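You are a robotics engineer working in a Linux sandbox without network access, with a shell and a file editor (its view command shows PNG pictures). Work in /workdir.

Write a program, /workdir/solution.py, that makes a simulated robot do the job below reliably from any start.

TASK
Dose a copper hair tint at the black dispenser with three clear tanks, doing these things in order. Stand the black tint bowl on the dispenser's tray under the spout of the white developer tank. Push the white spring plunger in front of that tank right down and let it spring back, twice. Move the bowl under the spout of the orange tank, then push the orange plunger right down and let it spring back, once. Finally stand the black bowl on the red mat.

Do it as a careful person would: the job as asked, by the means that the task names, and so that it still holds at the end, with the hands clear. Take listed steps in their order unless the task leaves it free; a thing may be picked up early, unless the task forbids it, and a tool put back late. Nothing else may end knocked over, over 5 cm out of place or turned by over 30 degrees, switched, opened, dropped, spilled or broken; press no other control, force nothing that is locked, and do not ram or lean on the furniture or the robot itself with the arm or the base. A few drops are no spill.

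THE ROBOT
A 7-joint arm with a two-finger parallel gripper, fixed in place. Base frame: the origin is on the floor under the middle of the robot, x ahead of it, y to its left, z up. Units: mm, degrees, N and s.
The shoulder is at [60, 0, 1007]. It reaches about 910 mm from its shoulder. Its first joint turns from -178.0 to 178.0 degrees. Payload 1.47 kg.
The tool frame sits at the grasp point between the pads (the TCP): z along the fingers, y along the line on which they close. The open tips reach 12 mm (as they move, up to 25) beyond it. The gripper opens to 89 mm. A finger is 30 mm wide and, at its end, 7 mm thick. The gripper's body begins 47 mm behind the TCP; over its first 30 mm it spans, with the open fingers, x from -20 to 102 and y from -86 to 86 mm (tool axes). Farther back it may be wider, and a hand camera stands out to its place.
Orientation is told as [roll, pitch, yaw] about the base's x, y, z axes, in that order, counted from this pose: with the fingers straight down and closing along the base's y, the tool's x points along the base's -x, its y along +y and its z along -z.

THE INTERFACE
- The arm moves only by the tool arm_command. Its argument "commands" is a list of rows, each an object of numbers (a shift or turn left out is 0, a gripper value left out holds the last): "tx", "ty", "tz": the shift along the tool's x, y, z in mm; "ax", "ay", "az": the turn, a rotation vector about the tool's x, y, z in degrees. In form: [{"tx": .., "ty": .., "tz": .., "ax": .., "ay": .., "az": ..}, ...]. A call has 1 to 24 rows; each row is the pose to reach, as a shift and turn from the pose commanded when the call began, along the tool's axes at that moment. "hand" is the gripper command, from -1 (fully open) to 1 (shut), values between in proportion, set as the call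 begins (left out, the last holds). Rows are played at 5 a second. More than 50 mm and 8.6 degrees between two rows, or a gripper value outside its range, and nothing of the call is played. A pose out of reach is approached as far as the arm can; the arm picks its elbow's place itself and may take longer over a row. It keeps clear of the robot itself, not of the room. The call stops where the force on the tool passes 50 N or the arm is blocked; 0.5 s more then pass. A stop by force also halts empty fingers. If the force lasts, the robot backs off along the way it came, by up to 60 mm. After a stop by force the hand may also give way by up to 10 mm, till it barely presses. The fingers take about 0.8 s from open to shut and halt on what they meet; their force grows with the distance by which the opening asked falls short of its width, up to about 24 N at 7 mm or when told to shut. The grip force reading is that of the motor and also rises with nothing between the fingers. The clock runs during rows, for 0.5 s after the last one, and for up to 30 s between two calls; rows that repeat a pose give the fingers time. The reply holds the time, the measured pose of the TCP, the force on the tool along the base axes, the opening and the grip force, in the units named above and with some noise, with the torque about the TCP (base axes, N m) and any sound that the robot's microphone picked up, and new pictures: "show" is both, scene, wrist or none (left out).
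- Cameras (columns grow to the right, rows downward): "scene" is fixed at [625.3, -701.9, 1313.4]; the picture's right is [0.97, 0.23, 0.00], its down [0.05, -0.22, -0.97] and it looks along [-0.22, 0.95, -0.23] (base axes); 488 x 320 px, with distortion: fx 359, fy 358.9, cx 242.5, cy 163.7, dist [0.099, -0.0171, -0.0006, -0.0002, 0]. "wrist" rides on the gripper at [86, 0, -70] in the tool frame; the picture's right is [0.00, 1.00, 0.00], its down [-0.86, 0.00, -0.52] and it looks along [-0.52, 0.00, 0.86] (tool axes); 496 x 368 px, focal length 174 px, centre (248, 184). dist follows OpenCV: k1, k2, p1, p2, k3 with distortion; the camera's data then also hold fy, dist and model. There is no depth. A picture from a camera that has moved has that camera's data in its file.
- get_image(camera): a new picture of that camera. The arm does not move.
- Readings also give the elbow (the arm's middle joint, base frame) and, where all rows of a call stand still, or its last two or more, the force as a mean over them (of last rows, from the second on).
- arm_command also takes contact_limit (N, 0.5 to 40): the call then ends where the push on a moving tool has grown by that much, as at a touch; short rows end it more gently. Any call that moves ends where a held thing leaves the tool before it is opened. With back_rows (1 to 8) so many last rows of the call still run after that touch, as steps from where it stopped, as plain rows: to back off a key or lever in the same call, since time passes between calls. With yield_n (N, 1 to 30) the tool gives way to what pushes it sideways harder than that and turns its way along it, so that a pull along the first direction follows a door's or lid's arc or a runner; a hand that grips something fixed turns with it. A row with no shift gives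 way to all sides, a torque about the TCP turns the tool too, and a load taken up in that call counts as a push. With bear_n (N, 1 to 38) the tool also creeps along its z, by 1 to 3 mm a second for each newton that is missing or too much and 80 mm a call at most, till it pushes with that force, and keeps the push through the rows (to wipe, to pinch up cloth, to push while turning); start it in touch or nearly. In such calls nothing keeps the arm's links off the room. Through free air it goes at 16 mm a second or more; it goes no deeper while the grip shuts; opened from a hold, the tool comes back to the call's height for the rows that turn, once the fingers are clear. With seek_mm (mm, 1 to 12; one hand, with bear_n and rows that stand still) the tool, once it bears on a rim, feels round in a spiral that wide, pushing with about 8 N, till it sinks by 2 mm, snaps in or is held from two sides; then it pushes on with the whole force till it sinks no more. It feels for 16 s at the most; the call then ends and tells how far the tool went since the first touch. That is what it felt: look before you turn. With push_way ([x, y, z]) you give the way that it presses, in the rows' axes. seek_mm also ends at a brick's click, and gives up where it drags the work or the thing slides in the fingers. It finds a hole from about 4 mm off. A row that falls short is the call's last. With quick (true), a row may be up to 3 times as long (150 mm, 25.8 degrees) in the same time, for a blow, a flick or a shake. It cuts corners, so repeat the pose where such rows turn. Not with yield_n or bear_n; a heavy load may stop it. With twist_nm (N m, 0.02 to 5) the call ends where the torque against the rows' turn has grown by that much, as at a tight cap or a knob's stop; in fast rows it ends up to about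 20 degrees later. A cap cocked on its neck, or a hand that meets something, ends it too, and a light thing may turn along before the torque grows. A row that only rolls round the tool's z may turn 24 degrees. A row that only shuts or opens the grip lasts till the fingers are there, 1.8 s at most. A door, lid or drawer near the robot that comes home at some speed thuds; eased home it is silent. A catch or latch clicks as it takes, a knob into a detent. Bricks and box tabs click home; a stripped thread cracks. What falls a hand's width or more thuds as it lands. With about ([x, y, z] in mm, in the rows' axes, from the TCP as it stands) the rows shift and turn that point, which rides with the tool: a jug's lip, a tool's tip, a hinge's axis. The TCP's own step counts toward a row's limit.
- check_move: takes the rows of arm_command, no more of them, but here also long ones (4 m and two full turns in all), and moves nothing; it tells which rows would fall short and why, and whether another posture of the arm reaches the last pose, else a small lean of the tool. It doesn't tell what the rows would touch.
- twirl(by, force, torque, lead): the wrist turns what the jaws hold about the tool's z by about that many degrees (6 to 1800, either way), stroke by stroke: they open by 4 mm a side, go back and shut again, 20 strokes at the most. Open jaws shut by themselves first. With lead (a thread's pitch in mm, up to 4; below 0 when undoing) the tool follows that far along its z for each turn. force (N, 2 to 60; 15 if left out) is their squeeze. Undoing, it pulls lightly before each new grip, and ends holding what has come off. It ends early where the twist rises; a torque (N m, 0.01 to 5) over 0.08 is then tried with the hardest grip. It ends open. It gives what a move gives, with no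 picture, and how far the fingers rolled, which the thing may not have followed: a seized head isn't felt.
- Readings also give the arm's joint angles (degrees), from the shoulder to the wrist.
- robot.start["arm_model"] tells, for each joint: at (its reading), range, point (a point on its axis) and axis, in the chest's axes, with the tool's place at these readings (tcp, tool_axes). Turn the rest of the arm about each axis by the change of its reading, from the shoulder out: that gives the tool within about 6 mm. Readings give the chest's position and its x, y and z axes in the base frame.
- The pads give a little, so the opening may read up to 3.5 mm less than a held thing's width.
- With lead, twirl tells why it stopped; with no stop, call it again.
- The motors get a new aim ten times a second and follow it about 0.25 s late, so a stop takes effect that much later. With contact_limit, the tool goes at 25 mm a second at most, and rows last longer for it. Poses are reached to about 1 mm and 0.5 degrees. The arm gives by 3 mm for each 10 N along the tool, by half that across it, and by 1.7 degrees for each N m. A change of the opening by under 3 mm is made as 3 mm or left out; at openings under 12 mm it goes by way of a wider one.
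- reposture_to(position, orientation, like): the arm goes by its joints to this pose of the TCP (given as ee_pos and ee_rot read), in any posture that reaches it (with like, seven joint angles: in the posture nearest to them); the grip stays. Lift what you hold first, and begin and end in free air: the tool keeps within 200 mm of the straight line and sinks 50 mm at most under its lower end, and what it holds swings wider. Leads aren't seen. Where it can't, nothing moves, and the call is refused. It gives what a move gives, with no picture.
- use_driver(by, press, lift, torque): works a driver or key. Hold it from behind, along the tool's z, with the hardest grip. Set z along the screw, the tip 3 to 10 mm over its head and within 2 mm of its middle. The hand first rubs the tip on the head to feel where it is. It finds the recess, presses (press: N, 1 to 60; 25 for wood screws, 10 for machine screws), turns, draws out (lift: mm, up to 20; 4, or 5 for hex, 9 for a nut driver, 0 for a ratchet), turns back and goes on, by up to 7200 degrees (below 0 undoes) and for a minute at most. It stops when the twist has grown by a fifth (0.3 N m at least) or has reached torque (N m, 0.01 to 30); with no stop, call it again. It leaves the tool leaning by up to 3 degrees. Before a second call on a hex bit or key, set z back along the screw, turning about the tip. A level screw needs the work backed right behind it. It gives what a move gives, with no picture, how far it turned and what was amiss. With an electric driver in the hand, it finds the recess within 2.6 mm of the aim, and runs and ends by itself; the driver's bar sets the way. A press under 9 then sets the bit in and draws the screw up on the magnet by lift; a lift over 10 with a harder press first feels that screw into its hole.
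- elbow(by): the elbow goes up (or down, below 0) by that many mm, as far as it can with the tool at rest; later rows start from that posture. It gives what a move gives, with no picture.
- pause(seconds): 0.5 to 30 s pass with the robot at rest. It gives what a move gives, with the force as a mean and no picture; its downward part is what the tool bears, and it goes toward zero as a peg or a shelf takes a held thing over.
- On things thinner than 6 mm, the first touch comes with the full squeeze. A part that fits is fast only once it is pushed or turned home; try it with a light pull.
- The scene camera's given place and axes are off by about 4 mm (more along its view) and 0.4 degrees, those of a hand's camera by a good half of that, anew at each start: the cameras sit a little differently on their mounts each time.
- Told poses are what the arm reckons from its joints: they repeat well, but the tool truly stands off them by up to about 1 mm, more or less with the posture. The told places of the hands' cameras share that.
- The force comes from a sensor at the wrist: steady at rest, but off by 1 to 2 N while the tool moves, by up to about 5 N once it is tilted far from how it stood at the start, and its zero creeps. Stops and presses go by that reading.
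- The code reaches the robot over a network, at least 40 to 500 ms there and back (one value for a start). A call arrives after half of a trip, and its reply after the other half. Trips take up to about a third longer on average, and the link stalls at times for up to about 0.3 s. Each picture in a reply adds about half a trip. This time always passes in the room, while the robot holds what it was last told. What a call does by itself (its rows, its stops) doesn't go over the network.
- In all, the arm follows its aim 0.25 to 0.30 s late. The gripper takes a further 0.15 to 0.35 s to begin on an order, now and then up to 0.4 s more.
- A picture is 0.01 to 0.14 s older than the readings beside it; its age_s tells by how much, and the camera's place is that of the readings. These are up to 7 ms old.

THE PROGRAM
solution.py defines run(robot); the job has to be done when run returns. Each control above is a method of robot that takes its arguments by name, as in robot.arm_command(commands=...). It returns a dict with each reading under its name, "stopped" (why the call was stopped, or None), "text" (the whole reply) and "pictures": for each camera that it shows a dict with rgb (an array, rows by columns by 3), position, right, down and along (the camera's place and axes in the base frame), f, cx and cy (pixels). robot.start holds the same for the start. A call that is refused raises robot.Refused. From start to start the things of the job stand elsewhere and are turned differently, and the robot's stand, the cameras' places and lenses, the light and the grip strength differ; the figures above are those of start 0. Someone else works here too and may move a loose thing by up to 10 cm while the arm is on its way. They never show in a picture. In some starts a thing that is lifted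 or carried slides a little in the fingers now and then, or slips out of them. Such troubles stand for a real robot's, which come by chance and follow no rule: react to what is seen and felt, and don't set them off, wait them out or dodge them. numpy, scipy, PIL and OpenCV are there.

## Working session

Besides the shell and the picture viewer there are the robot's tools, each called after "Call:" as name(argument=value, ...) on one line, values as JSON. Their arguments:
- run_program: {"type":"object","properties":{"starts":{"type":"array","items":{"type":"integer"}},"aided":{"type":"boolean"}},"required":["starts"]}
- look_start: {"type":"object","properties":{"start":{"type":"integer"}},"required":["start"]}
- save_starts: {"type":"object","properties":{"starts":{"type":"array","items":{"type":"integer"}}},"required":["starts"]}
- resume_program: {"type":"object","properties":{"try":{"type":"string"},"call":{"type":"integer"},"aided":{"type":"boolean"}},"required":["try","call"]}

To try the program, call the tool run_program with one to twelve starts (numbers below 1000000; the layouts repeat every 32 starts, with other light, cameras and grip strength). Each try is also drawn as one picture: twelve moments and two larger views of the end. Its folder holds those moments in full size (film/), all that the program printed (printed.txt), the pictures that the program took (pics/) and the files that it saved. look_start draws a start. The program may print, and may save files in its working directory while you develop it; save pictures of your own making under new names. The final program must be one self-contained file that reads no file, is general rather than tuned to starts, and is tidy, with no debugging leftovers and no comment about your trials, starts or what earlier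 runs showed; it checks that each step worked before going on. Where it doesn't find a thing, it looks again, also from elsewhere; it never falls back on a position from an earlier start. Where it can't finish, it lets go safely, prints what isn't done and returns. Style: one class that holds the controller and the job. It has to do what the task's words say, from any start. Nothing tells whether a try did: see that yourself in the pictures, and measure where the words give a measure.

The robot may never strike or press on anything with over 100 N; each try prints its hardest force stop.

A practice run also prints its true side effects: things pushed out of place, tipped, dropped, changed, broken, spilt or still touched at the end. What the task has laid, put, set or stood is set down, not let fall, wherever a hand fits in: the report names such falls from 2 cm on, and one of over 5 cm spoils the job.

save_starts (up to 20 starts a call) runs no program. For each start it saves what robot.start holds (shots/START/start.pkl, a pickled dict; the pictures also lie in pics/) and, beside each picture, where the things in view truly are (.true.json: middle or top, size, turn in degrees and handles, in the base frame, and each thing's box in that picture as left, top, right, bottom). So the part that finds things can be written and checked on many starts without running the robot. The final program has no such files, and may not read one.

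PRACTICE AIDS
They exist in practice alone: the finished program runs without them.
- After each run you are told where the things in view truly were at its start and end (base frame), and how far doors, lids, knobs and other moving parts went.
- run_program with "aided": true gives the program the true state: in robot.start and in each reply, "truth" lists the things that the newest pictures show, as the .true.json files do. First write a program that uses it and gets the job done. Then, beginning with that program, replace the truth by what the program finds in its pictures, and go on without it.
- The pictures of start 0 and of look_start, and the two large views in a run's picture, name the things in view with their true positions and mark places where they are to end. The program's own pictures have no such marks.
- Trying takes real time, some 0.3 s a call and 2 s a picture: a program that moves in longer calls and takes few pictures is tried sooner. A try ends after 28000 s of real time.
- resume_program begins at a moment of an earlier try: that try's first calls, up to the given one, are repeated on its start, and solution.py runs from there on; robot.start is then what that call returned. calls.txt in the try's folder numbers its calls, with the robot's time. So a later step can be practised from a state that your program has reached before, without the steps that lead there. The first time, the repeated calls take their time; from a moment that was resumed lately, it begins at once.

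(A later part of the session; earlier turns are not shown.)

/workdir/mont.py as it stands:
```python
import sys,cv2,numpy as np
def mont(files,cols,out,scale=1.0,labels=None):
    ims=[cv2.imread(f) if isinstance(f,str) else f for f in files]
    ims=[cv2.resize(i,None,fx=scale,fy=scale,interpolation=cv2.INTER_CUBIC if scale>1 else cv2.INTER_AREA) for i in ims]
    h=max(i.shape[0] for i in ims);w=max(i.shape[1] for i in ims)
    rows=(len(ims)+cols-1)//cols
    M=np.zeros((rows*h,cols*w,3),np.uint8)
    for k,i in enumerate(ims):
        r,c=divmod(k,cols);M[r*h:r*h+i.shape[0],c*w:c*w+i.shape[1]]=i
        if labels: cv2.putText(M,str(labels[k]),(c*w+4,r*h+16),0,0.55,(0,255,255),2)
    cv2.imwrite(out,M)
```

View /workdir/v/scene0.png

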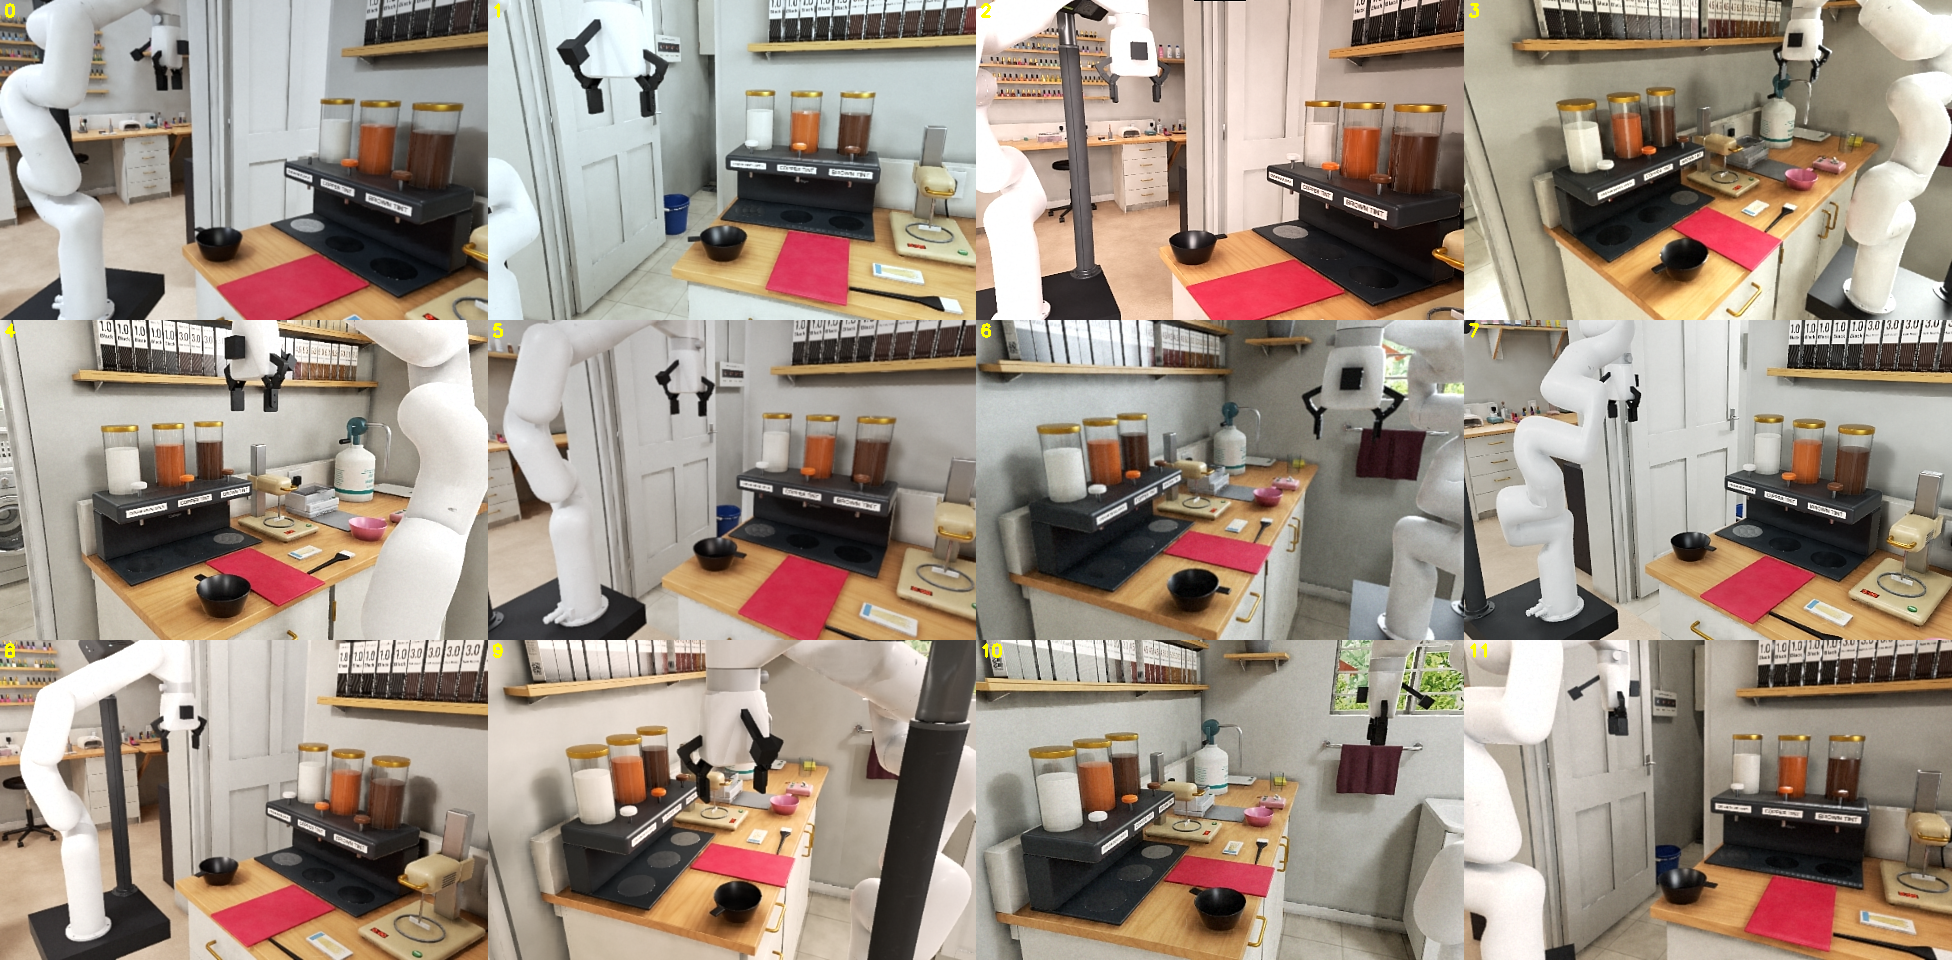

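View /workdir/v/wrist0.png

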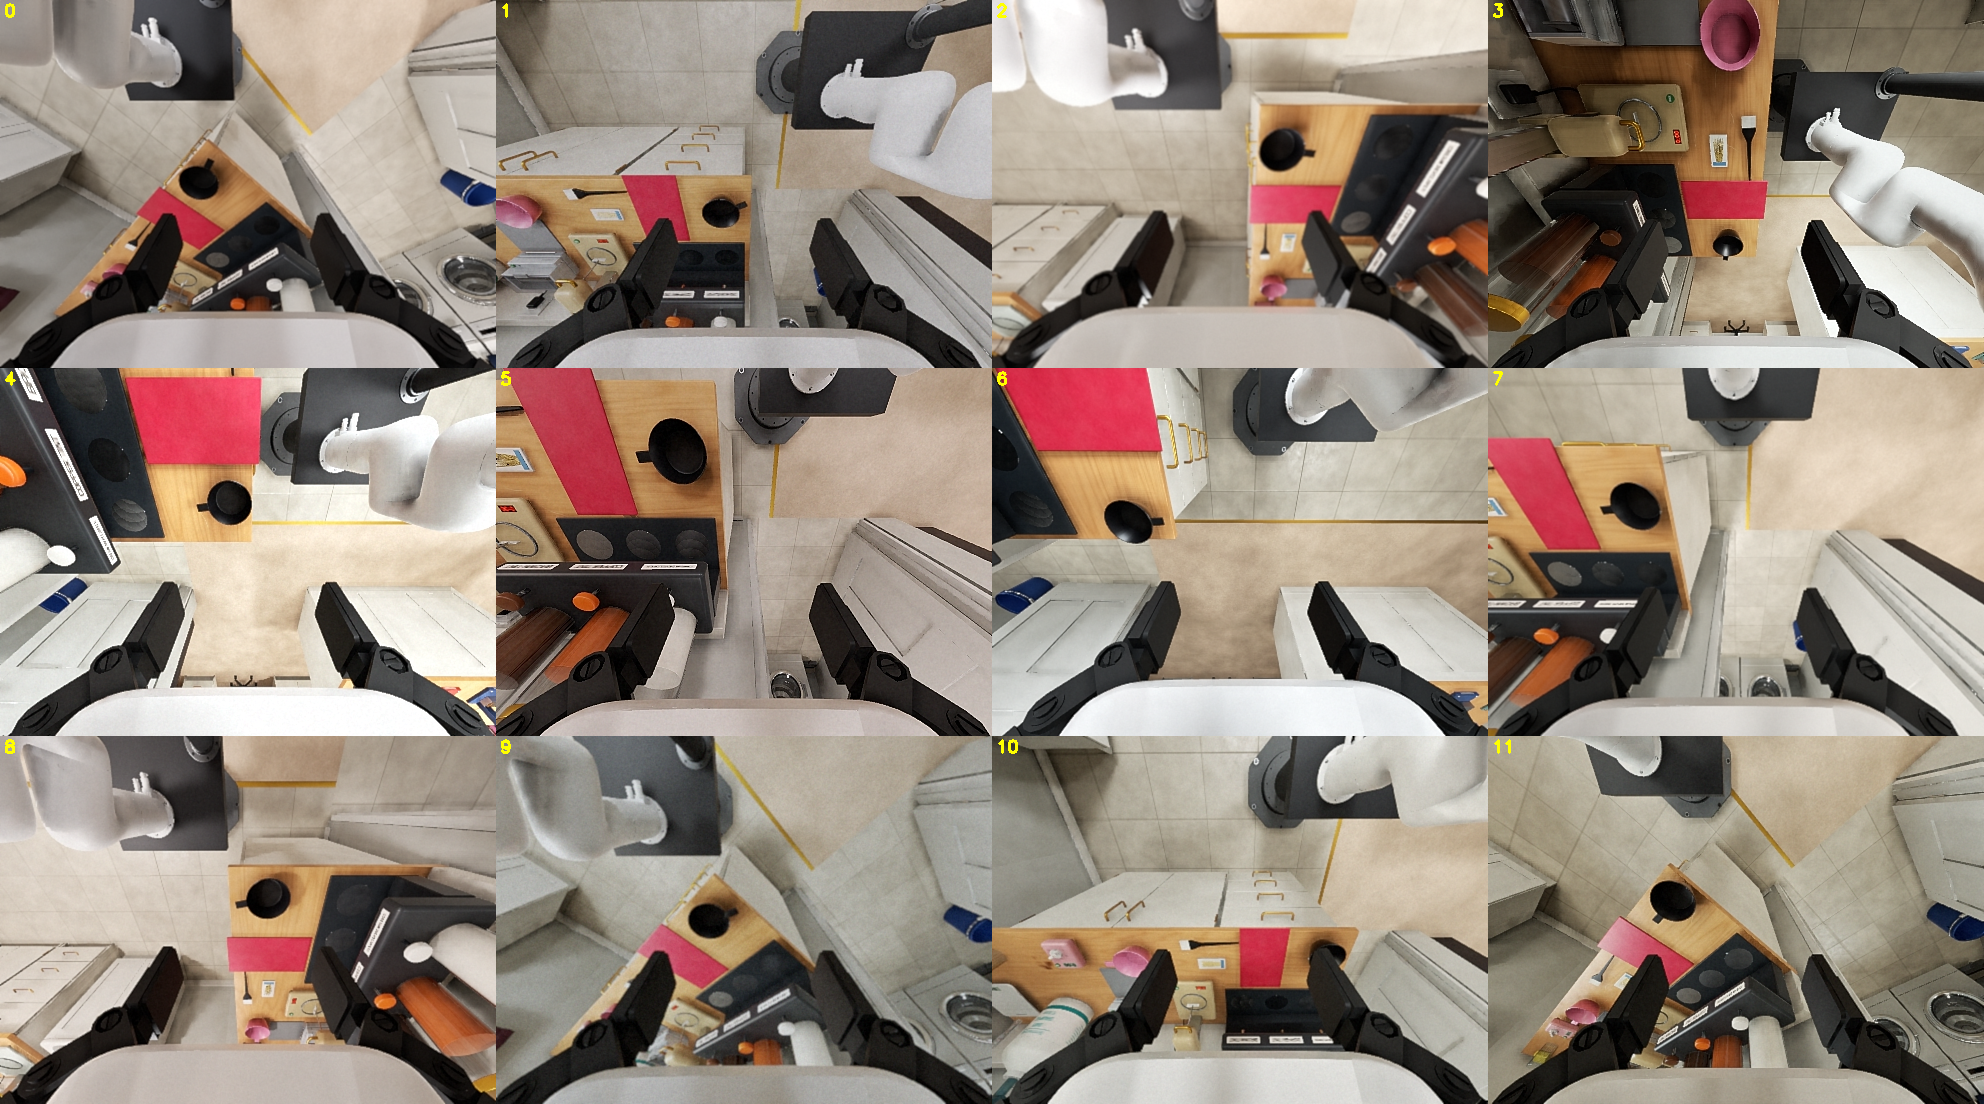

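View /workdir/v/scene1.png

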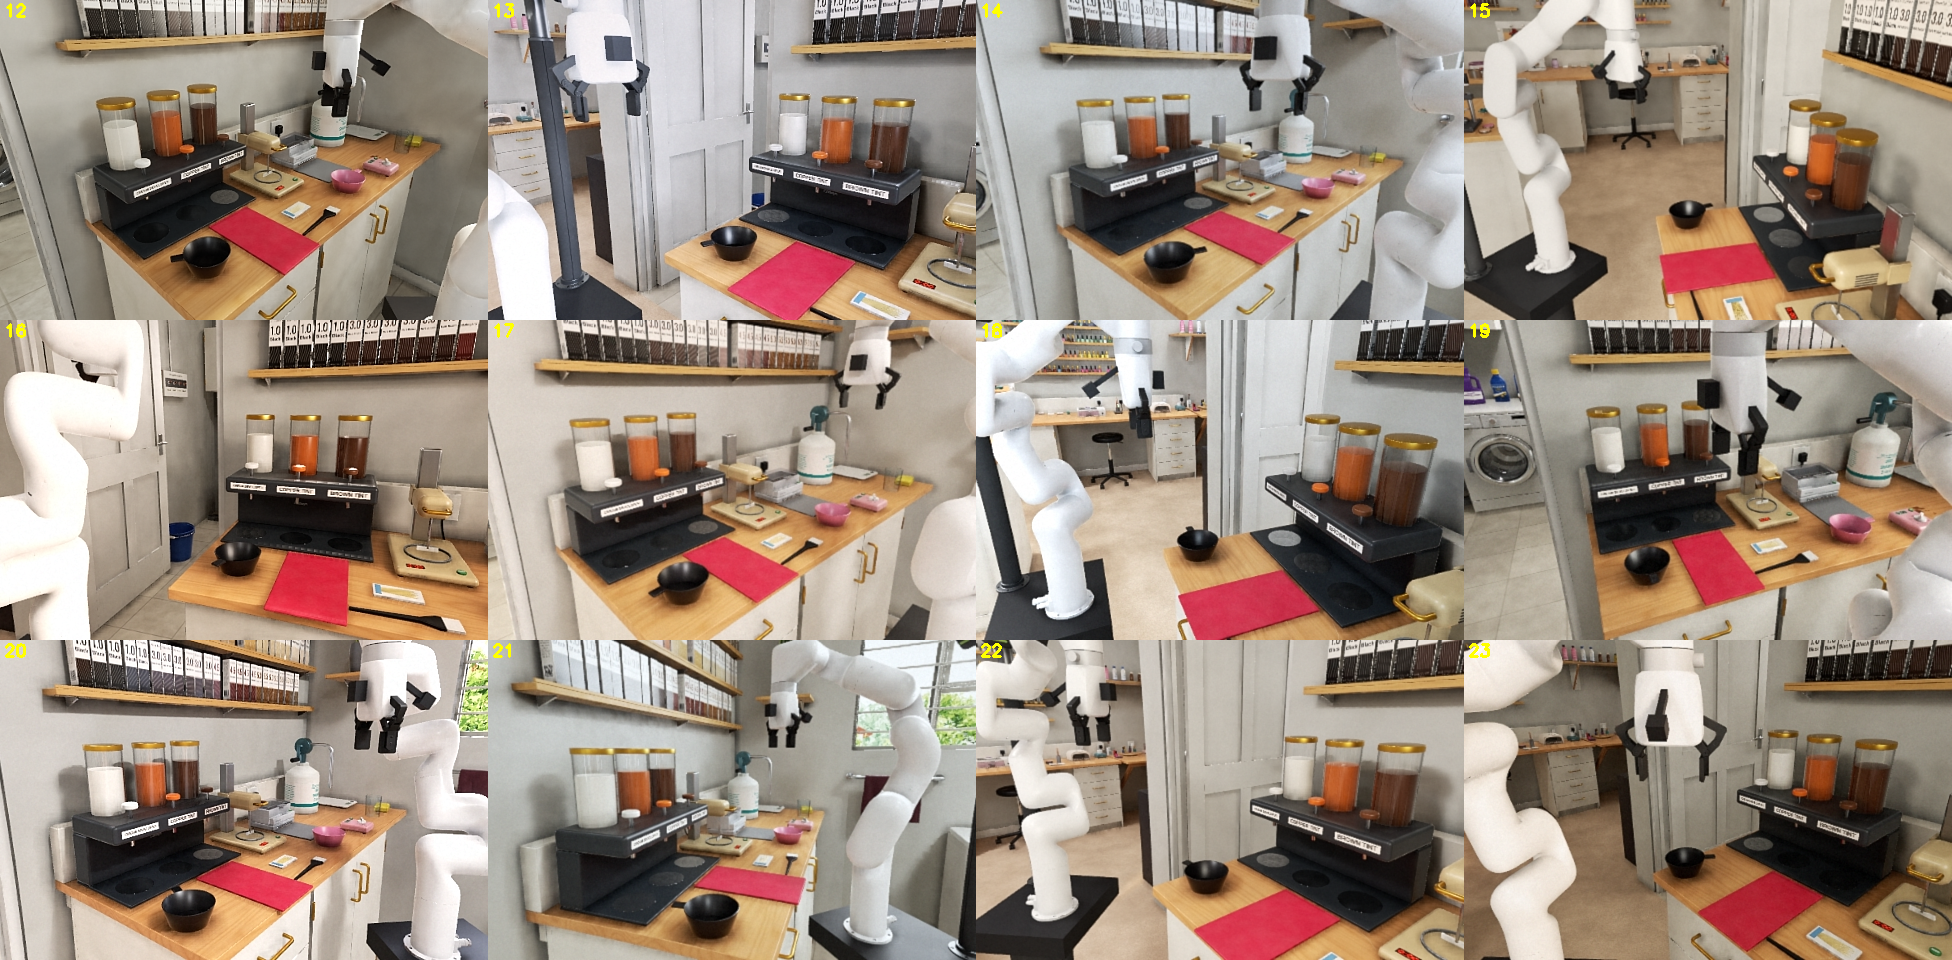

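View /workdir/v/scene2.png

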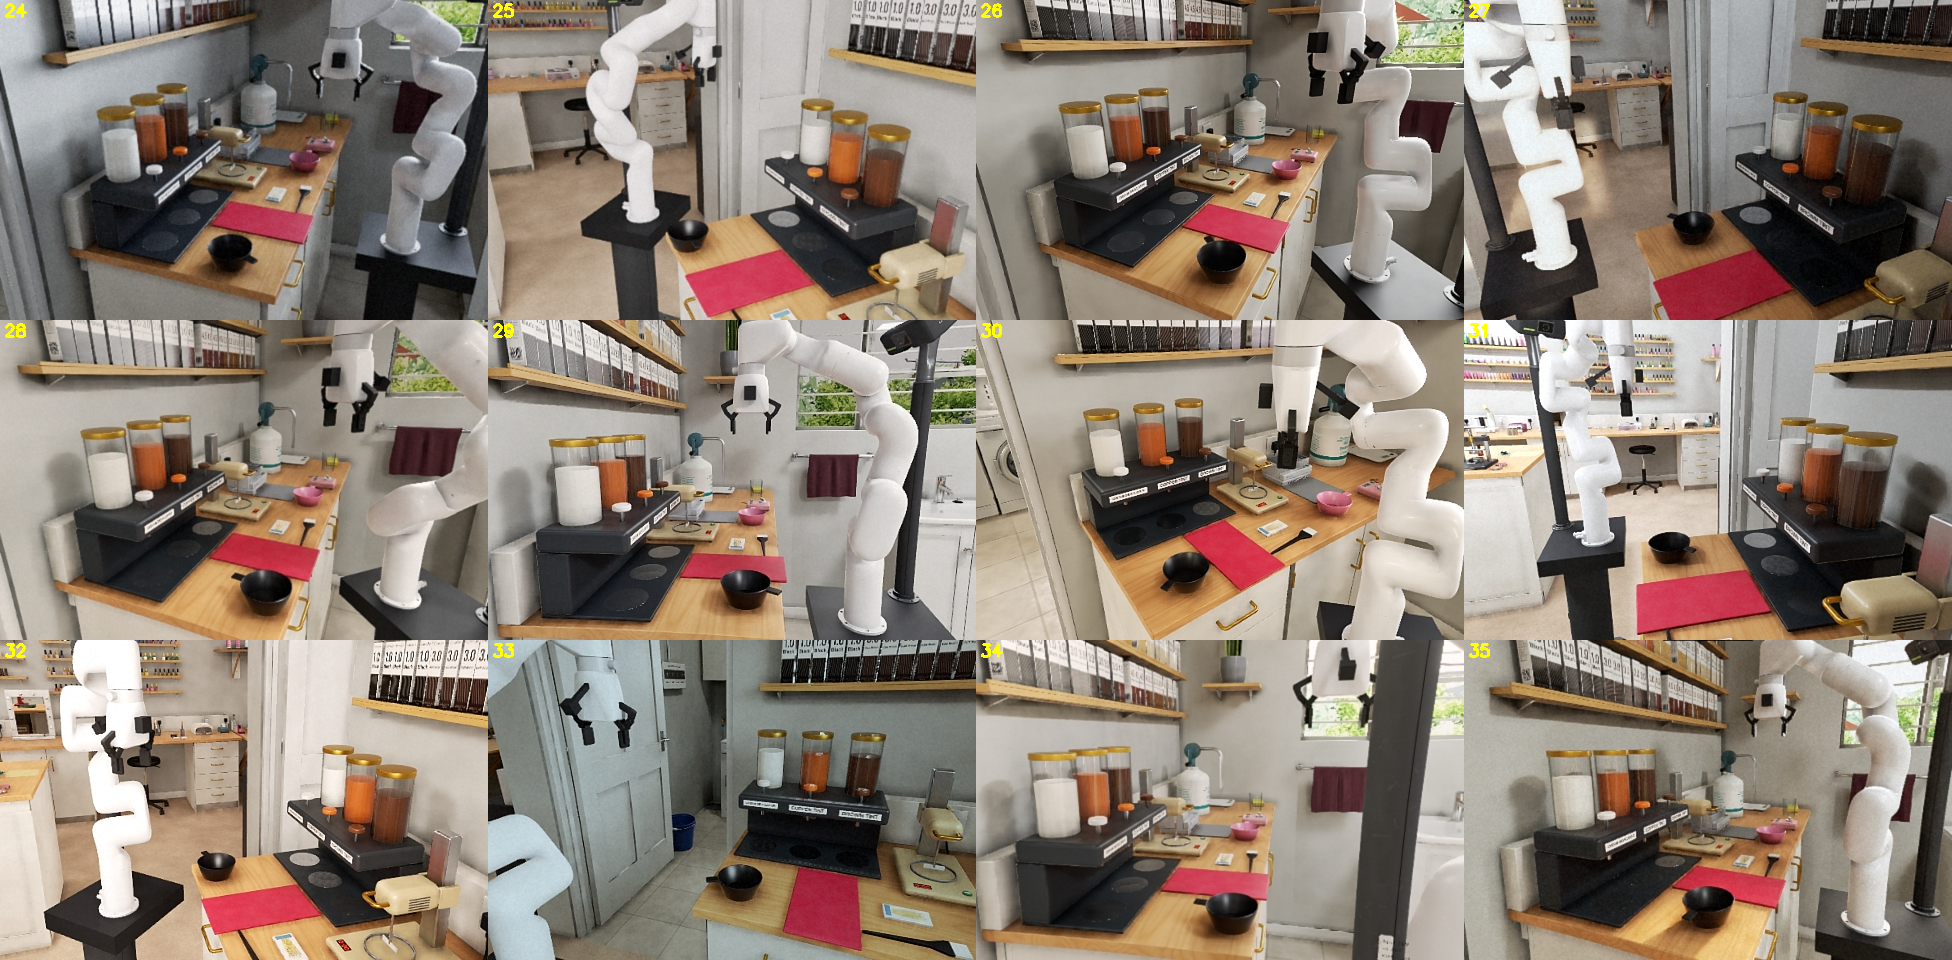

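```bash
cd /workdir; cat > summ2.py <<'E'
import pickle,json,sys,glob,os
import numpy as np
ss=sorted(int(os.path.basename(p)) for p in glob.glob('shots/*'))
for i in ss[:32]:
    s=pickle.load(open(f'shots/{i}/start.pkl','rb'))
    th={}
    for c in ('scene','wrist'):
        for t in json.load(open(f'shots/{i}/pics/000_{c}.true.json'))['things']:
            th.setdefault(t['name'],t)
    o=np.array(th['cream developer pump']['centre'][:2]);y=np.radians(th['heat mat']['yaw'])
    R=np.array([[np.cos(y),np.sin(y)],[-np.sin(y),np.cos(y)]])
    L=lambda p:np.round(R@(np.array(p[:2])-o))
    print(i,'yaw',th['heat mat']['yaw'],'bowl',L(th['tint bowl']['centre']),(th['tint bowl']['yaw']-th['heat mat']['yaw']+180)%360-180,'mat',L(th['heat mat']['centre']),'shoulder',L([60,0]),'ee',L(s['ee_pos']),'cam',L(s['pictures']['scene']['position']),s['joint angles'])
E
python3 summ2.py
```

```text
0 yaw -45.0 bowl [  -8. -307.] -165.0 mat [ 220. -237.] shoulder [-132. -603.] ee [-225. -329.] cam [ 764. -700.] [63.2, -17.3, 0.3, 75.5, 0.1, 121.8, -116.4]
1 yaw -90.0 bowl [ -11. -273.] -154.0 mat [ 220. -236.] shoulder [-375. -585.] ee [ -71. -543.] cam [  292. -1058.] [-82.1, -17.7, 0.0, 80.6, 0.1, 117.0, 97.9]
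2 yaw 0.0 bowl [  10. -294.] 85.0 mat [ 220. -236.] shoulder [-165. -695.] ee [ -64. -418.] cam [ 825. -647.] [69.5, -19.7, 0.2, 82.4, 0.2, 117.4, -110.2]
3 yaw 180.0 bowl [  23. -242.] 171.0 mat [ 220. -236.] shoulder [ 415. -595.] ee [ 504. -276.] cam [-408. -694.] [-107.5, -7.4, 1.7, 63.5, 0.3, 124.0, 74.3]
4 yaw 180.0 bowl [  44. -289.] 98.0 mat [ 220. -236.] shoulder [ 165. -645.] ee [  92. -354.] cam [-391. -903.] [-73.1, -11.9, -2.0, 66.4, -0.5, 125.5, 104.7]
5 yaw -90.0 bowl [  -1. -238.] 4.0 mat [ 220. -236.] shoulder [-325. -435.] ee [-152. -169.] cam [ 434. -894.] [-36.4, -15.7, 2.3, 78.9, 0.7, 116.8, 146.3]
6 yaw 180.0 bowl [ -22. -290.] -87.0 mat [ 220. -236.] shoulder [ 265. -745.] ee [  60. -564.] cam [-647. -597.] [-36.9, -23.5, -2.6, 85.2, -1.2, 118.2, 140.2]
7 yaw -90.0 bowl [ -20. -235.] 5.0 mat [ 220. -236.] shoulder [-275. -535.] ee [-277. -275.] cam [  783. -1060.] [61.1, -33.5, -28.4, 85.5, -18.3, 123.4, -153.4]
8 yaw 0.0 bowl [ -17. -270.] -79.0 mat [ 220. -236.] shoulder [-215. -595.] ee [-130. -309.] cam [ 990. -884.] [73.0, -19.2, 0.3, 81.9, 0.1, 117.3, -106.7]
9 yaw -45.0 bowl [ -12. -285.] 159.0 mat [ 220. -235.] shoulder [ -33. -602.] ee [-194. -346.] cam [-699. -530.] [76.5, -18.6, 0.4, 81.4, 0.1, 117.0, -103.1]
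10 yaw -90.0 bowl [  22. -278.] 68.0 mat [ 220. -236.] shoulder [  25. -785.] ee [ 297. -607.] cam [-696. -488.] [-55.9, -14.4, -0.7, 77.7, -0.2, 116.7, 123.3]
11 yaw -45.0 bowl [ -28. -294.] 0.0 mat [ 221. -236.] shoulder [-232. -602.] ee [-238. -255.] cam [  316. -1030.] [43.8, -10.3, 1.8, 73.7, 0.4, 116.4, -134.4]
12 yaw -135.0 bowl [  14. -212.] 151.0 mat [ 220. -235.] shoulder [ 383. -702.] ee [ 295. -377.] cam [-394. -758.] [-37.0, -12.5, 5.3, 75.9, 1.4, 116.5, 148.8]
13 yaw 0.0 bowl [  39. -262.] -113.0 mat [ 220. -236.] shoulder [-215. -645.] ee [  35. -566.] cam [ 607. -918.] [76.7, -32.9, -28.1, 85.3, -17.8, 123.0, -137.3]
14 yaw 180.0 bowl [ -17. -242.] -29.0 mat [ 220. -236.] shoulder [ 265. -645.] ee [  77. -442.] cam [-458. -785.] [-34.9, -23.1, -7.1, 84.7, -3.3, 118.3, 137.0]
15 yaw -135.0 bowl [ -30. -255.] 103.0 mat [ 220. -237.] shoulder [-117. -703.] ee [ -14. -431.] cam [1176. -473.] [-65.4, -14.9, -0.2, 70.7, -0.1, 124.2, 114.3]
16 yaw -90.0 bowl [  26. -241.] -111.0 mat [ 220. -236.] shoulder [-225. -535.] ee [-273. -278.] cam [ 287. -997.] [60.4, -25.1, -26.0, 75.3, -13.4, 126.8, -151.5]
17 yaw 180.0 bowl [  25. -238.] -177.0 mat [ 220. -236.] shoulder [ 415. -695.] ee [ 536. -381.] cam [-344. -798.] [-111.3, -8.1, 0.2, 66.3, 0.0, 121.8, 68.8]
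18 yaw -90.0 bowl [ -40. -276.] -180.0 mat [ 220. -236.] shoulder [-125. -635.] ee [  48. -425.] cam [ 830. -545.] [-33.6, -23.6, -3.4, 85.4, -1.5, 118.3, 142.5]
19 yaw 180.0 bowl [  37. -234.] -90.0 mat [ 220. -236.] shoulder [ 365. -645.] ee [ 137. -504.] cam [ -91. -958.] [-38.3, -20.7, 3.8, 77.8, 1.6, 122.9, 146.3]
20 yaw -135.0 bowl [ -21. -218.] 68.0 mat [ 220. -235.] shoulder [ 433. -652.] ee [ 193. -542.] cam [-530. -764.] [75.8, -31.6, -27.1, 85.4, -16.4, 122.2, -136.7]
21 yaw -135.0 bowl [ -29. -203.] 98.0 mat [ 221. -236.] shoulder [ 333. -552.] ee [ 406. -275.] cam [-616. -472.] [-59.3, -21.2, -0.3, 83.6, -0.1, 117.7, 120.4]
22 yaw -45.0 bowl [ -18. -251.] -170.0 mat [ 220. -235.] shoulder [-383. -552.] ee [-129. -470.] cam [ 694. -731.] [-39.1, -24.8, 6.8, 86.1, 3.2, 118.6, 148.5]
23 yaw -135.0 bowl [ -28. -274.] 55.0 mat [ 221. -236.] shoulder [ -17. -703.] ee [ 242. -509.] cam [ 674. -809.] [-99.5, -14.8, 1.0, 78.1, 0.3, 116.6, 81.7]
24 yaw 180.0 bowl [ -15. -231.] -114.0 mat [ 220. -236.] shoulder [ 465. -645.] ee [ 300. -417.] cam [-889. -573.] [-53.9, -22.0, -0.1, 84.2, 0.0, 117.8, 126.0]
25 yaw -45.0 bowl [  15. -323.] 0.0 mat [ 219. -236.] shoulder [-483. -353.] ee [-359. -121.] cam [1032. -649.] [76.6, -33.0, -28.3, 85.3, -18.0, 123.1, -137.8]
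26 yaw -135.0 bowl [  23. -275.] 52.0 mat [ 221. -236.] shoulder [ 383. -602.] ee [ 156. -472.] cam [-567. -581.] [63.4, -25.7, -25.1, 77.4, -13.1, 125.5, -147.2]
27 yaw -90.0 bowl [  -6. -224.] -147.0 mat [ 220. -236.] shoulder [-275. -585.] ee [  16. -509.] cam [ 799. -551.] [-74.8, -18.9, -0.4, 81.7, -0.1, 117.2, 104.7]
28 yaw -135.0 bowl [  24. -291.] 83.0 mat [ 221. -236.] shoulder [ 383. -602.] ee [ 195. -423.] cam [-580. -507.] [-93.1, -45.9, 32.3, 82.7, 32.1, 133.8, 134.0]
29 yaw 180.0 bowl [  31. -291.] -117.0 mat [ 220. -236.] shoulder [ 215. -595.] ee [ 286. -275.] cam [-705. -326.] [-100.1, -13.9, -1.8, 77.3, -0.5, 116.6, 78.0]
30 yaw -135.0 bowl [  33. -276.] -158.0 mat [ 221. -236.] shoulder [ 383. -602.] ee [ 157. -471.] cam [-278. -852.] [75.2, -33.2, -28.4, 85.3, -18.1, 123.3, -139.4]
31 yaw -90.0 bowl [  28. -274.] 43.0 mat [ 220. -236.] shoulder [-425. -535.] ee [-191. -377.] cam [ 854. -362.] [-55.8, -21.8, -0.1, 84.0, -0.1, 117.8, 124.0]
```

```bash
cd /workdir; python3 -c "
from mont import *
a=cv2.imread('shots/29/pics/000_scene.png')[100:320,20:330]
b=cv2.imread('shots/31/pics/000_scene.png')[80:300,160:470]
c=cv2.imread('shots/21/pics/000_scene.png')[90:310,20:330]
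d=cv2.imread('shots/1/pics/000_scene.png')[0:220,40:350]
mont([a,b,c,d],2,'v/z.png',3.0)
"
```

```text
(no output)
```

View /workdir/v/z.png

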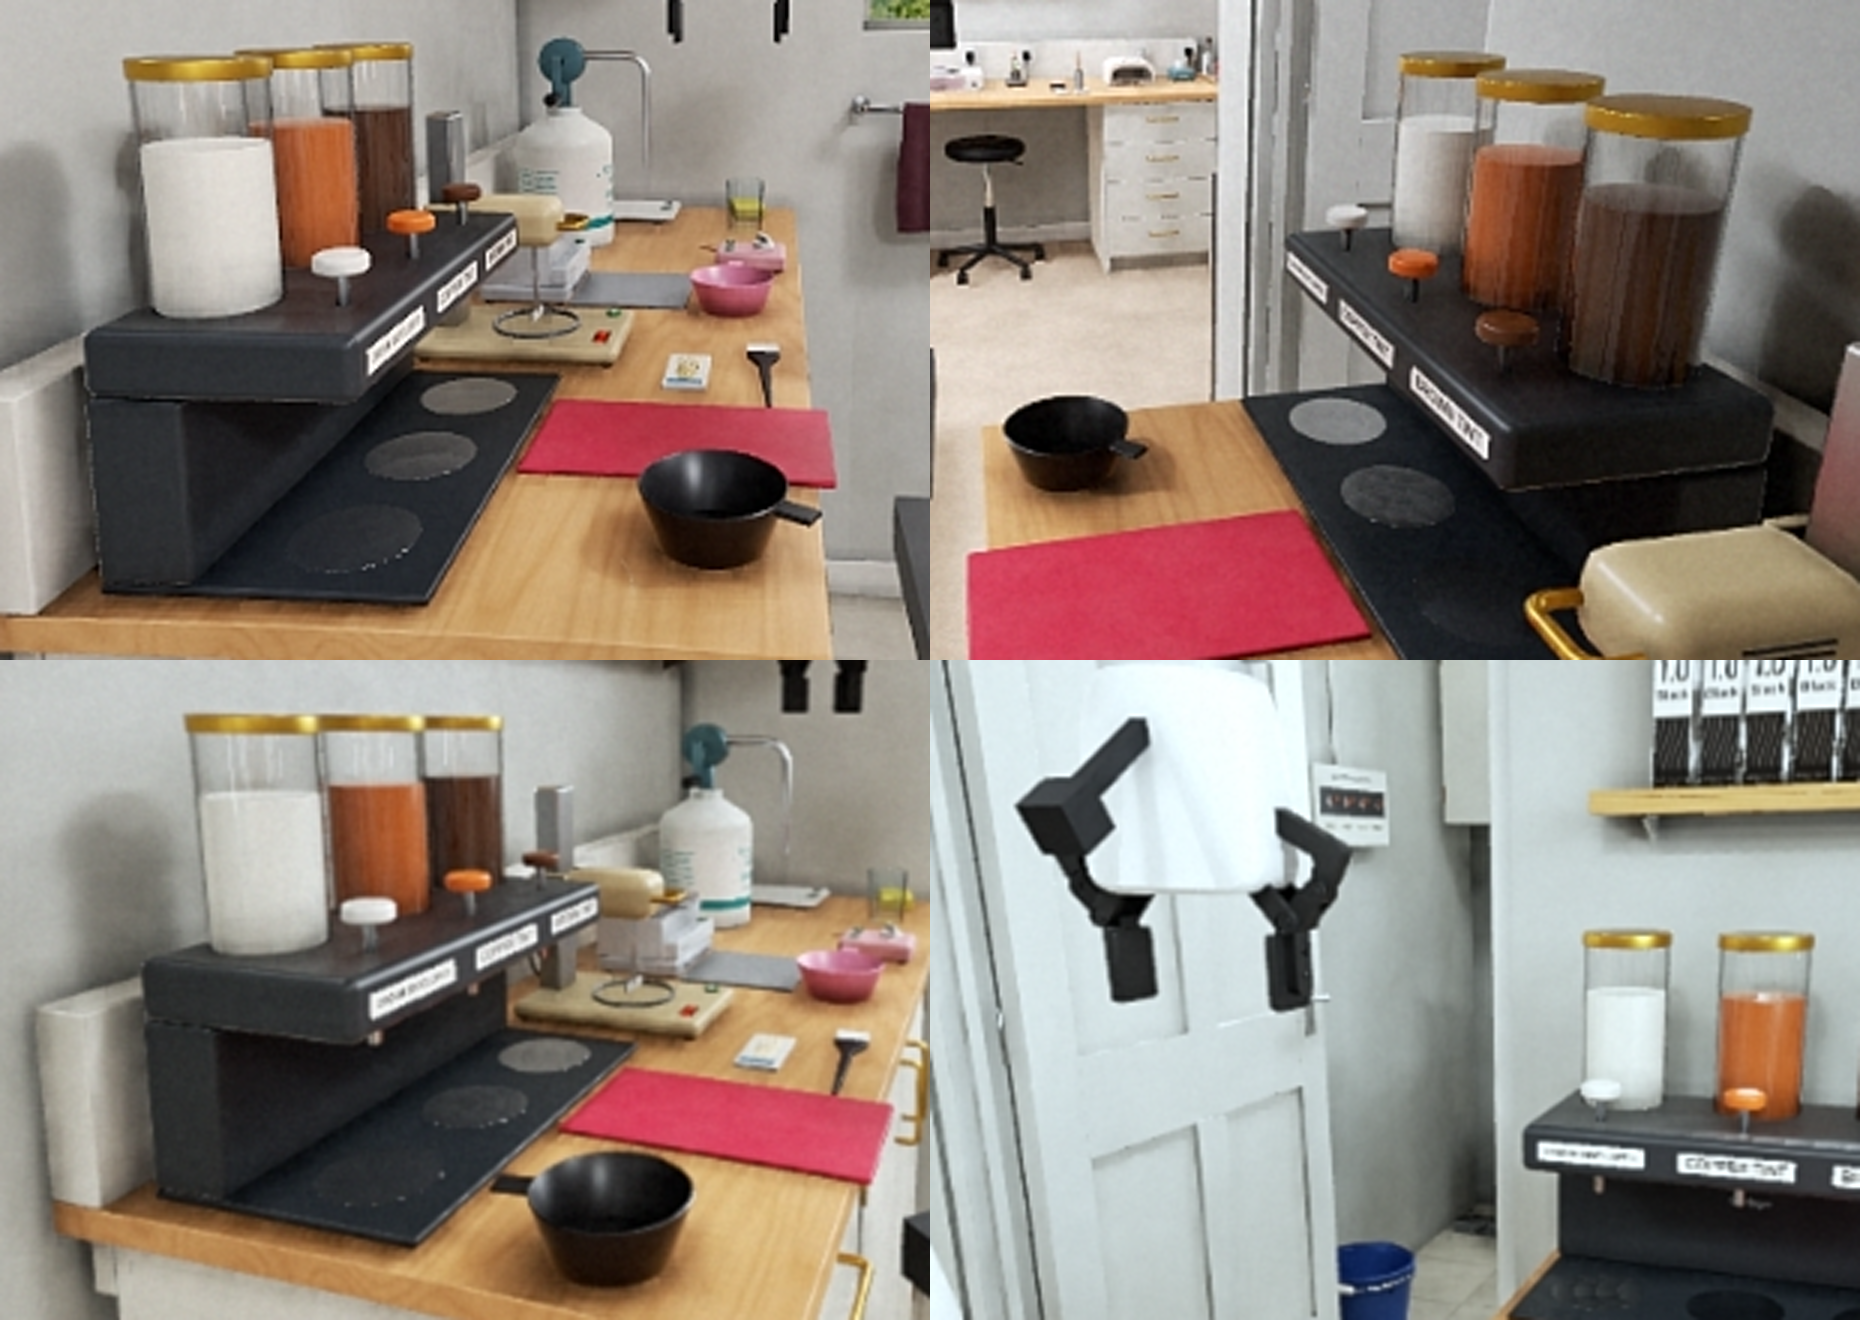

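```bash
cd /workdir; cat > geo.py <<'E'
import pickle,json,numpy as np,cv2
def load(i):
    s=pickle.load(open(f'/workdir/shots/{i}/start.pkl','rb'))
    th={}
    for c in ('scene','wrist'):
        for t in json.load(open(f'/workdir/shots/{i}/pics/000_{c}.true.json'))['things']:
            th.setdefault(t['name'],t)
    y=np.radians(th['heat mat']['yaw'])
    R=np.array([[np.cos(y),-np.sin(y),0],[np.sin(y),np.cos(y),0],[0,0,1]])
    a=np.array(th['cream developer pump']['centre'],float);b=np.array(th['copper tint pump']['centre'],float)-R@[145,0,0]
    o=(a+b)/2;o[2]=0
    return s,th,R,o
def proj(p,P):
    P=np.atleast_2d(P)-p['position']
    x=P@p['right'];y=P@p['down'];z=P@p['along']
    x=x/z;y=y/z
    d=p.get('dist')
    if d is not None:
        r2=x*x+y*y;k=1+d[0]*r2+d[1]*r2*r2+d[4]*r2**3
        x,y=x*k+2*d[2]*x*y+d[3]*(r2+2*x*x),y*k+d[2]*(r2+2*y*y)+2*d[3]*x*y
    return np.stack([p['cx']+p['f']*x,p['cy']+p.get('fy',p['f'])*y],1)
def ray(p,u,v):
    K=np.array([[p['f'],0,p['cx']],[0,p.get('fy',p['f']),p['cy']],[0,0,1]])
    d=p.get('dist')
    x,y=cv2.undistortPoints(np.array([[[u,v]]],float),K,np.array(d) if d is not None else None)[0,0]
    r=x*np.array(p['right'])+y*np.array(p['down'])+np.array(p['along'])
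    return r/np.linalg.norm(r)
def tri(obs):
    A=np.zeros((3,3));b=np.zeros(3)
    for o,r in obs:
        M=np.eye(3)-np.outer(r,r);A+=M;b+=M@o
    X=np.linalg.solve(A,b)
    return X,[round(np.linalg.norm(np.cross(X-o,r)),1) for o,r in obs]
E
python3 - <<'E'
from geo import *
off={29:(20,100,0,0),31:(160,80,930,0),21:(20,90,0,660),1:(40,0,930,660)}
def R_(i,U,V):
    s,th,R,o=load(i);p=s['pictures']['scene']
    x0,y0,X0,Y0=off[i]
    u=x0+(U-X0)/3;v=y0+(V-Y0)/3
    return R.T@(p['position']-o),R.T@ray(p,u,v)
def hit(i,U,V,ax,val):
    o,r=R_(i,U,V);return np.round(o+r*(val-o[ax])/r[ax])
print('white cap',tri([R_(29,340,262),R_(31,1346,216),R_(21,368,911),R_(1,1601,1090)]))
print('head front-left bottom',tri([R_(29,355,403),R_(31,1284,272),R_(21,362,1042),R_(1,1524,1168)]))
print('head front-left top',tri([R_(29,355,345),R_(31,1286,236),R_(21,362,990),R_(1,1524,1126)]))
print('tray FL',tri([R_(29,428,601),R_(31,1243,399),R_(21,414,1243)]))
print('lid',tri([R_(29,198,66),R_(31,1452,62),R_(21,252,722),R_(1,1627,940)]))
print('spout',hit(21,375,1043,1,0),hit(1,1599,1194,1,0),hit(1,1739,1205,1,0))
print('tray FR',hit(29,559,376,2,890),hit(21,634,1043,2,890))
print('back wall bottom', hit(29,190,582,2,890),hit(21,225,1197,2,890),hit(29,103,590,2,885))
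print('counter corner',hit(31,984,426,2,880),hit(29,828,640,2,880),hit(29,10,617,2,880))
print('shelf',hit(1,1592,792,1,60),hit(1,1592,814,1,60))
E
```

```text
white cap (array([-2.25676663e+00,  8.26292051e-01,  1.11142797e+03]), [np.float64(9.2), np.float64(1.4), np.float64(3.0), np.float64(7.6)])
head front-left bottom (array([ -71.92263735,  -37.9422357 , 1031.61788968]), [np.float64(9.6), np.float64(1.0), np.float64(3.0), np.float64(8.3)])
head front-left top (array([ -70.77825268,  -38.76693257, 1072.96163356]), [np.float64(9.9), np.float64(2.3), np.float64(2.9), np.float64(11.6)])
tray FL (array([-74.1339305 , -81.60253548, 883.15119334]), [np.float64(6.3), np.float64(2.8), np.float64(3.9)])
lid (array([  -1.85933977,   97.16638346, 1256.23953074]), [np.float64(10.4), np.float64(0.5), np.float64(4.7), np.float64(6.3)])
spout [  -4.    0. 1006.] [-1.000e+00  0.000e+00  1.008e+03] [ 145.    0. 1011.]
tray FR [326. -90. 890.] [362. -78. 890.]
back wall bottom [-82.  81. 890.] [-68.  97. 890.] [-88. 141. 885.]
counter corner [ -83. -360.  880.] [ -90. -363.  880.] [-113.  187.  880.]
shelf [ -31.   60. 1409.] [ -31.   60. 1388.]
```

```bash
cd /workdir; cat > base.py <<'E'
import numpy as np, cv2, time, pickle
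from scipy.spatial.transform import Rotation as Rot
R0=np.diag([-1.,1,-1])
def unit(v):
    v=np.asarray(v,float);return v/np.linalg.norm(v)
def rz(a): return Rot.from_euler('z',a,degrees=True).as_matrix()
class B:
    def __init__(s,robot):
        s.r=robot;s.last=robot.start;s.sync()
    def meas(s):
        return np.array(s.last['ee_pos'],float),Rot.from_euler('xyz',s.last['ee_rot'],degrees=True).as_matrix()@R0
    def sync(s): s.p,s.R=s.meas()
    def rows(s,poses):
        out=[]
        for p,R in poses:
            t=s.R.T@(p-s.p);a=Rot.from_matrix(s.R.T@R).as_rotvec(degrees=True)
            out.append(dict(zip(('tx','ty','tz','ax','ay','az'),map(float,np.r_[t,a]))))
        return out
    def path(s,way,step=40,turn=7):
        out=[];p0,Ra=s.p,s.R
        for p,R in way:
            p=np.array(p,float)
            a=Rot.from_matrix(Ra.T@R).as_rotvec(degrees=True)
            n=max(1,int(np.ceil(max(np.linalg.norm(p-p0)/step,np.linalg.norm(a)/turn))))
            for k in range(1,n+1):
                out.append((p0+(p-p0)*k/n,Ra@Rot.from_rotvec(a*k/n,degrees=True).as_matrix()))
            p0,Ra=p,R
        return out
    def go(s,way,step=40,turn=7,show=None,**kw):
        P=s.path(way,step,turn)
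        while P:
            c,P=P[:22],P[22:]
            k=dict(kw)
            if show and not P:k['show']=show
            s.last=s.r.arm_command(commands=s.rows(c),**k)
            if s.last['stopped']:
                print('STOP',s.last['text']);s.sync();return False
            s.p,s.R=c[-1]
        p,R=s.meas()
        print('t',s.last['clock'],'err',np.round(p-s.p,1),np.round(Rot.from_matrix(s.R.T@R).as_rotvec(degrees=True),1),'q',s.last['joint angles'],'F',s.last['wrist_force'],s.last['wrist_torque'],'op',s.last['opening'],s.last['finger_force'])
        return True
    def frame(s):
        th={}
        for t in s.r.start['truth']: th.setdefault(t['name'],t)
        s.th=th
        s.D=rz(th['heat mat']['yaw'])
        a=np.array(th['cream developer pump']['centre'],float);b=np.array(th['copper tint pump']['centre'],float)-s.D@[145,0,0]
        s.o=(a+b)/2;s.o[2]=0
    def W(s,p,R): return s.o+s.D@np.array(p,float),s.D@R
def lean(az,tilt):
    # tool x toward -y (front) at az=0; fingers lean toward +y by tilt
    R=np.array([[0,-1,0],[-1,0,0],[0,0,-1.]]).T
    return rz(az)@Rot.from_euler('x',tilt,degrees=True).as_matrix()@R
def campose(c,R):
    return np.array(c,float)-R@[86,0,-70],R
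E
cat base.py > solution.py; cat >> solution.py <<'E'
def run(robot):
    s=B(robot);print(robot.start['truth']);s.frame()
    def view(c,az,tilt,show='wrist',**k):
        w=s.W(*campose(c,lean(az,tilt)))
        print(robot.check_move(commands=s.rows([w]))['text'])
        s.go([w],show=show,**k)
    view([60,-400,1300],0,0,'both')
    view([60,-400,1150],0,10,'both')
    view([0,-400,1080],0,0)
    view([0,-330,1100],0,-10)
    view([70,-330,1080],0,25,'both')
    view([200,-330,1080],10,25)
    view([200,-300,1200],10,25,hand=1)
    view([70,-250,1230],0,25,'both')
    view([-60,-280,1200],-20,25)
    view([-120,-330,1060],-30,30,'both')
    print(s.last['text'])
E
python3 -c "
from base import *
print(lean(0,30),np.linalg.det(lean(0,0)))"
```

```text
[[ 0.        -1.         0.       ]
 [-0.8660254  0.         0.5      ]
 [-0.5        0.        -0.8660254]] 1.0
```

Call:
run_program(starts=[0], aided=true)

```text
start 0: the program ran to its end; ended at 19 s after 20 calls; force stops 0; side effects: none; picture: runs/003_start0/film.png
truly, at the start (base frame, mm): tint bowl middle [357.0, 122.0, 905.0], turned 150.0 degrees; tray under the cream developer spout top [580.0, 333.0, 892.0], turned -45.0 degrees; cream developer pump middle [580.0, 333.0, 1113.0], slid to -0.0 (shut 0.0, open 22.0); tray under the copper tint spout top [682.0, 230.0, 892.0], turned -45.0 degrees; copper tint pump middle [682.0, 230.0, 1113.0], slid to -0.0 (shut 0.0, open 22.0); heat mat middle [568.0, 10.0, 883.0], turned -45.0 degrees
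truly, at the end (base frame, mm): tint bowl middle [357.0, 122.0, 905.0], turned 150.0 degrees; tray under the cream developer spout top [580.0, 333.0, 892.0], turned -45.0 degrees; cream developer pump middle [580.0, 333.0, 1113.0], slid to -0.0 (shut 0.0, open 22.0); tray under the copper tint spout top [682.0, 230.0, 892.0], turned -45.0 degrees; copper tint pump middle [682.0, 230.0, 1113.0], slid to -0.0 (shut 0.0, open 22.0); heat mat middle [568.0, 10.0, 883.0], turned -45.0 degrees; tint dispenser middle [707.0, 255.0, 1072.0], turned -45.0 degrees; tinting chest first drawer middle [600.0, 133.0, 715.0], slid to 0.0 (shut 0.0, open 376.0); brown tint pump middle [785.0, 128.0, 1113.0], slid to -0.0 (shut 0.0, open 22.0)
truly, parts that move: cream developer pump slides from 0 (shut) to 22 (open) mm: -0 at the start, -0 to -0 on the way, -0 at the end; copper tint pump slides from 0 (shut) to 22 (open) mm: -0 at the start, -0 to -0 on the way, -0 at the end; brown tint pump slides from 0 (shut) to 22 (open) mm: -0 at the start, -0 to -0 on the way, -0 at the end; tinting chest first drawer slides from 0 (shut) to 376 (open) mm: 0 at the start, 0 to 0 on the way, 0 at the end; tint mixer paddle turns from 0 (shut) to 360 (open) degrees: -0 at the start, -0 to -0 on the way, -0 at the end; tint mixer head slides from 0 (shut) to 105 (open) mm: -0 at the start, -0 to -0 on the way, -0 at the end
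2.0, 230.0, 1120.0]], 'moves': 'slides', 'axis': [0.0, 0.0, -1.0], 'now': -0.0, 'shut_open': [0.0, 22.0]}, {'name': 'heat mat', 'centre': [568.0, 10.0, 883.0], 'size': [165.0, 290.0, 7.0], 'yaw': -45.0, 'tilt': 0, 'foot_top_z': [880.0, 887.0]}]
every row is in reach
t 3.1 err [-1.3  0.5  0.5] [-0.1 -0.2  0.2] q [106.9, -43.9, -45.8, 86.6, -35.6, 121.4, -175.1] F [0.1, -0.4, 0.0] [0.05, 0.03, 0.0] op 88.8 0.1
every row is in reach
t 5.4 err [ 0.4 -0.6  0.5] [-0.1  0.2  0.1] q [104.0, -71.8, -44.3, 120.8, -50.0, 105.6, -163.4] F [0.5, -0.6, 0.0] [0.07, 0.07, 0.02] op 88.8 0.0
every row is in reach
t 6.8 err [ 0.5 -0.1 -0.2] [ 0.3 -0.1  0.2] q [105.3, -71.2, -50.4, 133.7, -48.6, 102.3, -154.3] F [0.1, 0.1, -0.2] [-0.02, 0.02, 0.0] op 88.8 0.1
every row is in reach
t 7.9 err [ 0.7 -0.6 -0.1] [ 0.1  0.1 -0. ] q [120.7, -57.3, -62.8, 116.6, -44.9, 105.1, -156.7] F [-0.4, 0.4, -1.0] [-0.06, -0.04, 0.0] op 88.8 0.1
every row is in reach
t 9.8 err [-0.1 -0.3  0.3] [-0.1 -0.1 -0. ] q [104.9, -78.9, -53.6, 129.5, -64.5, 85.1, -162.1] F [0.9, -0.8, 0.1] [0.11, 0.14, 0.07] op 88.8 0.1
would fall short: row 1 (row 1: joint 7 at its end (1 is at the shoulder); short by 23.0 mm and 2.0 degrees; another posture of the arm reaches the last pose)
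t 12.1 err [-16.9  16.1  -0.5] [ 1.  -0.1  2.2] q [131.9, -109.1, -34.7, 115.8, -89.1, 122.4, -175.1] F [1.2, -0.8, 0.1] [0.09, 0.17, 0.09] op 88.8 0.1
every row is in reach
t 13.8 err [-16.7  16.2  -0.3] [ 0.9 -0.2  2.4] q [147.5, -91.1, -24.0, 92.3, -91.9, 130.8, -175.3] F [1.1, -0.9, 0.3] [0.11, 0.17, 0.08] op 0.0 19.6
every row is in reach
t 15.3 err [-11.   16.7   0.4] [0.9 0.2 2.3] q [158.1, -82.6, -28.8, 92.2, -92.7, 128.9, -153.6] F [1.3, -0.7, -0.4] [0.12, 0.15, 0.08] op 0.0 19.5
every row is in reach
t 16.6 err [-9.3 19.9 -0.4] [ 1.  -0.2  2.1] q [154.1, -78.2, -35.2, 108.7, -82.8, 125.9, -118.1] F [1.5, -1.1, -0.2] [0.16, 0.19, 0.11] op 0.0 19.2
every row is in reach
t 18.9 err [-9.2 23.6  0.1] [0.9 0.1 2. ] q [146.5, -91.8, -41.0, 140.6, -84.5, 123.0, -94.0] F [1.0, -0.9, -0.3] [0.11, 0.11, 0.08] op 0.0 19.3
clock: 18.9
ee_pos: [358.1, 236.2, 1042.5]
ee_rot: [0.2, -29.9, 12.7]
wrist_force: [1.0, -0.9, -0.3]
wrist_torque: [0.11, 0.11, 0.08]
opening: 0.0
finger_force: 19.3
joint angles: [146.5, -91.8, -41.0, 140.6, -84.5, 123.0, -94.0]
elbow: [323.8, -134.2, 1037.1]
joints allow a turn about the tool's z of: [270.0, -80.0]
chest position: [-0.0, -0.1, 1007.1]
chest axes: [[1.0, 0.0, 0.0], [0.0, 1.0, 0.0], [0.0, 0.0, 1.0]]
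```

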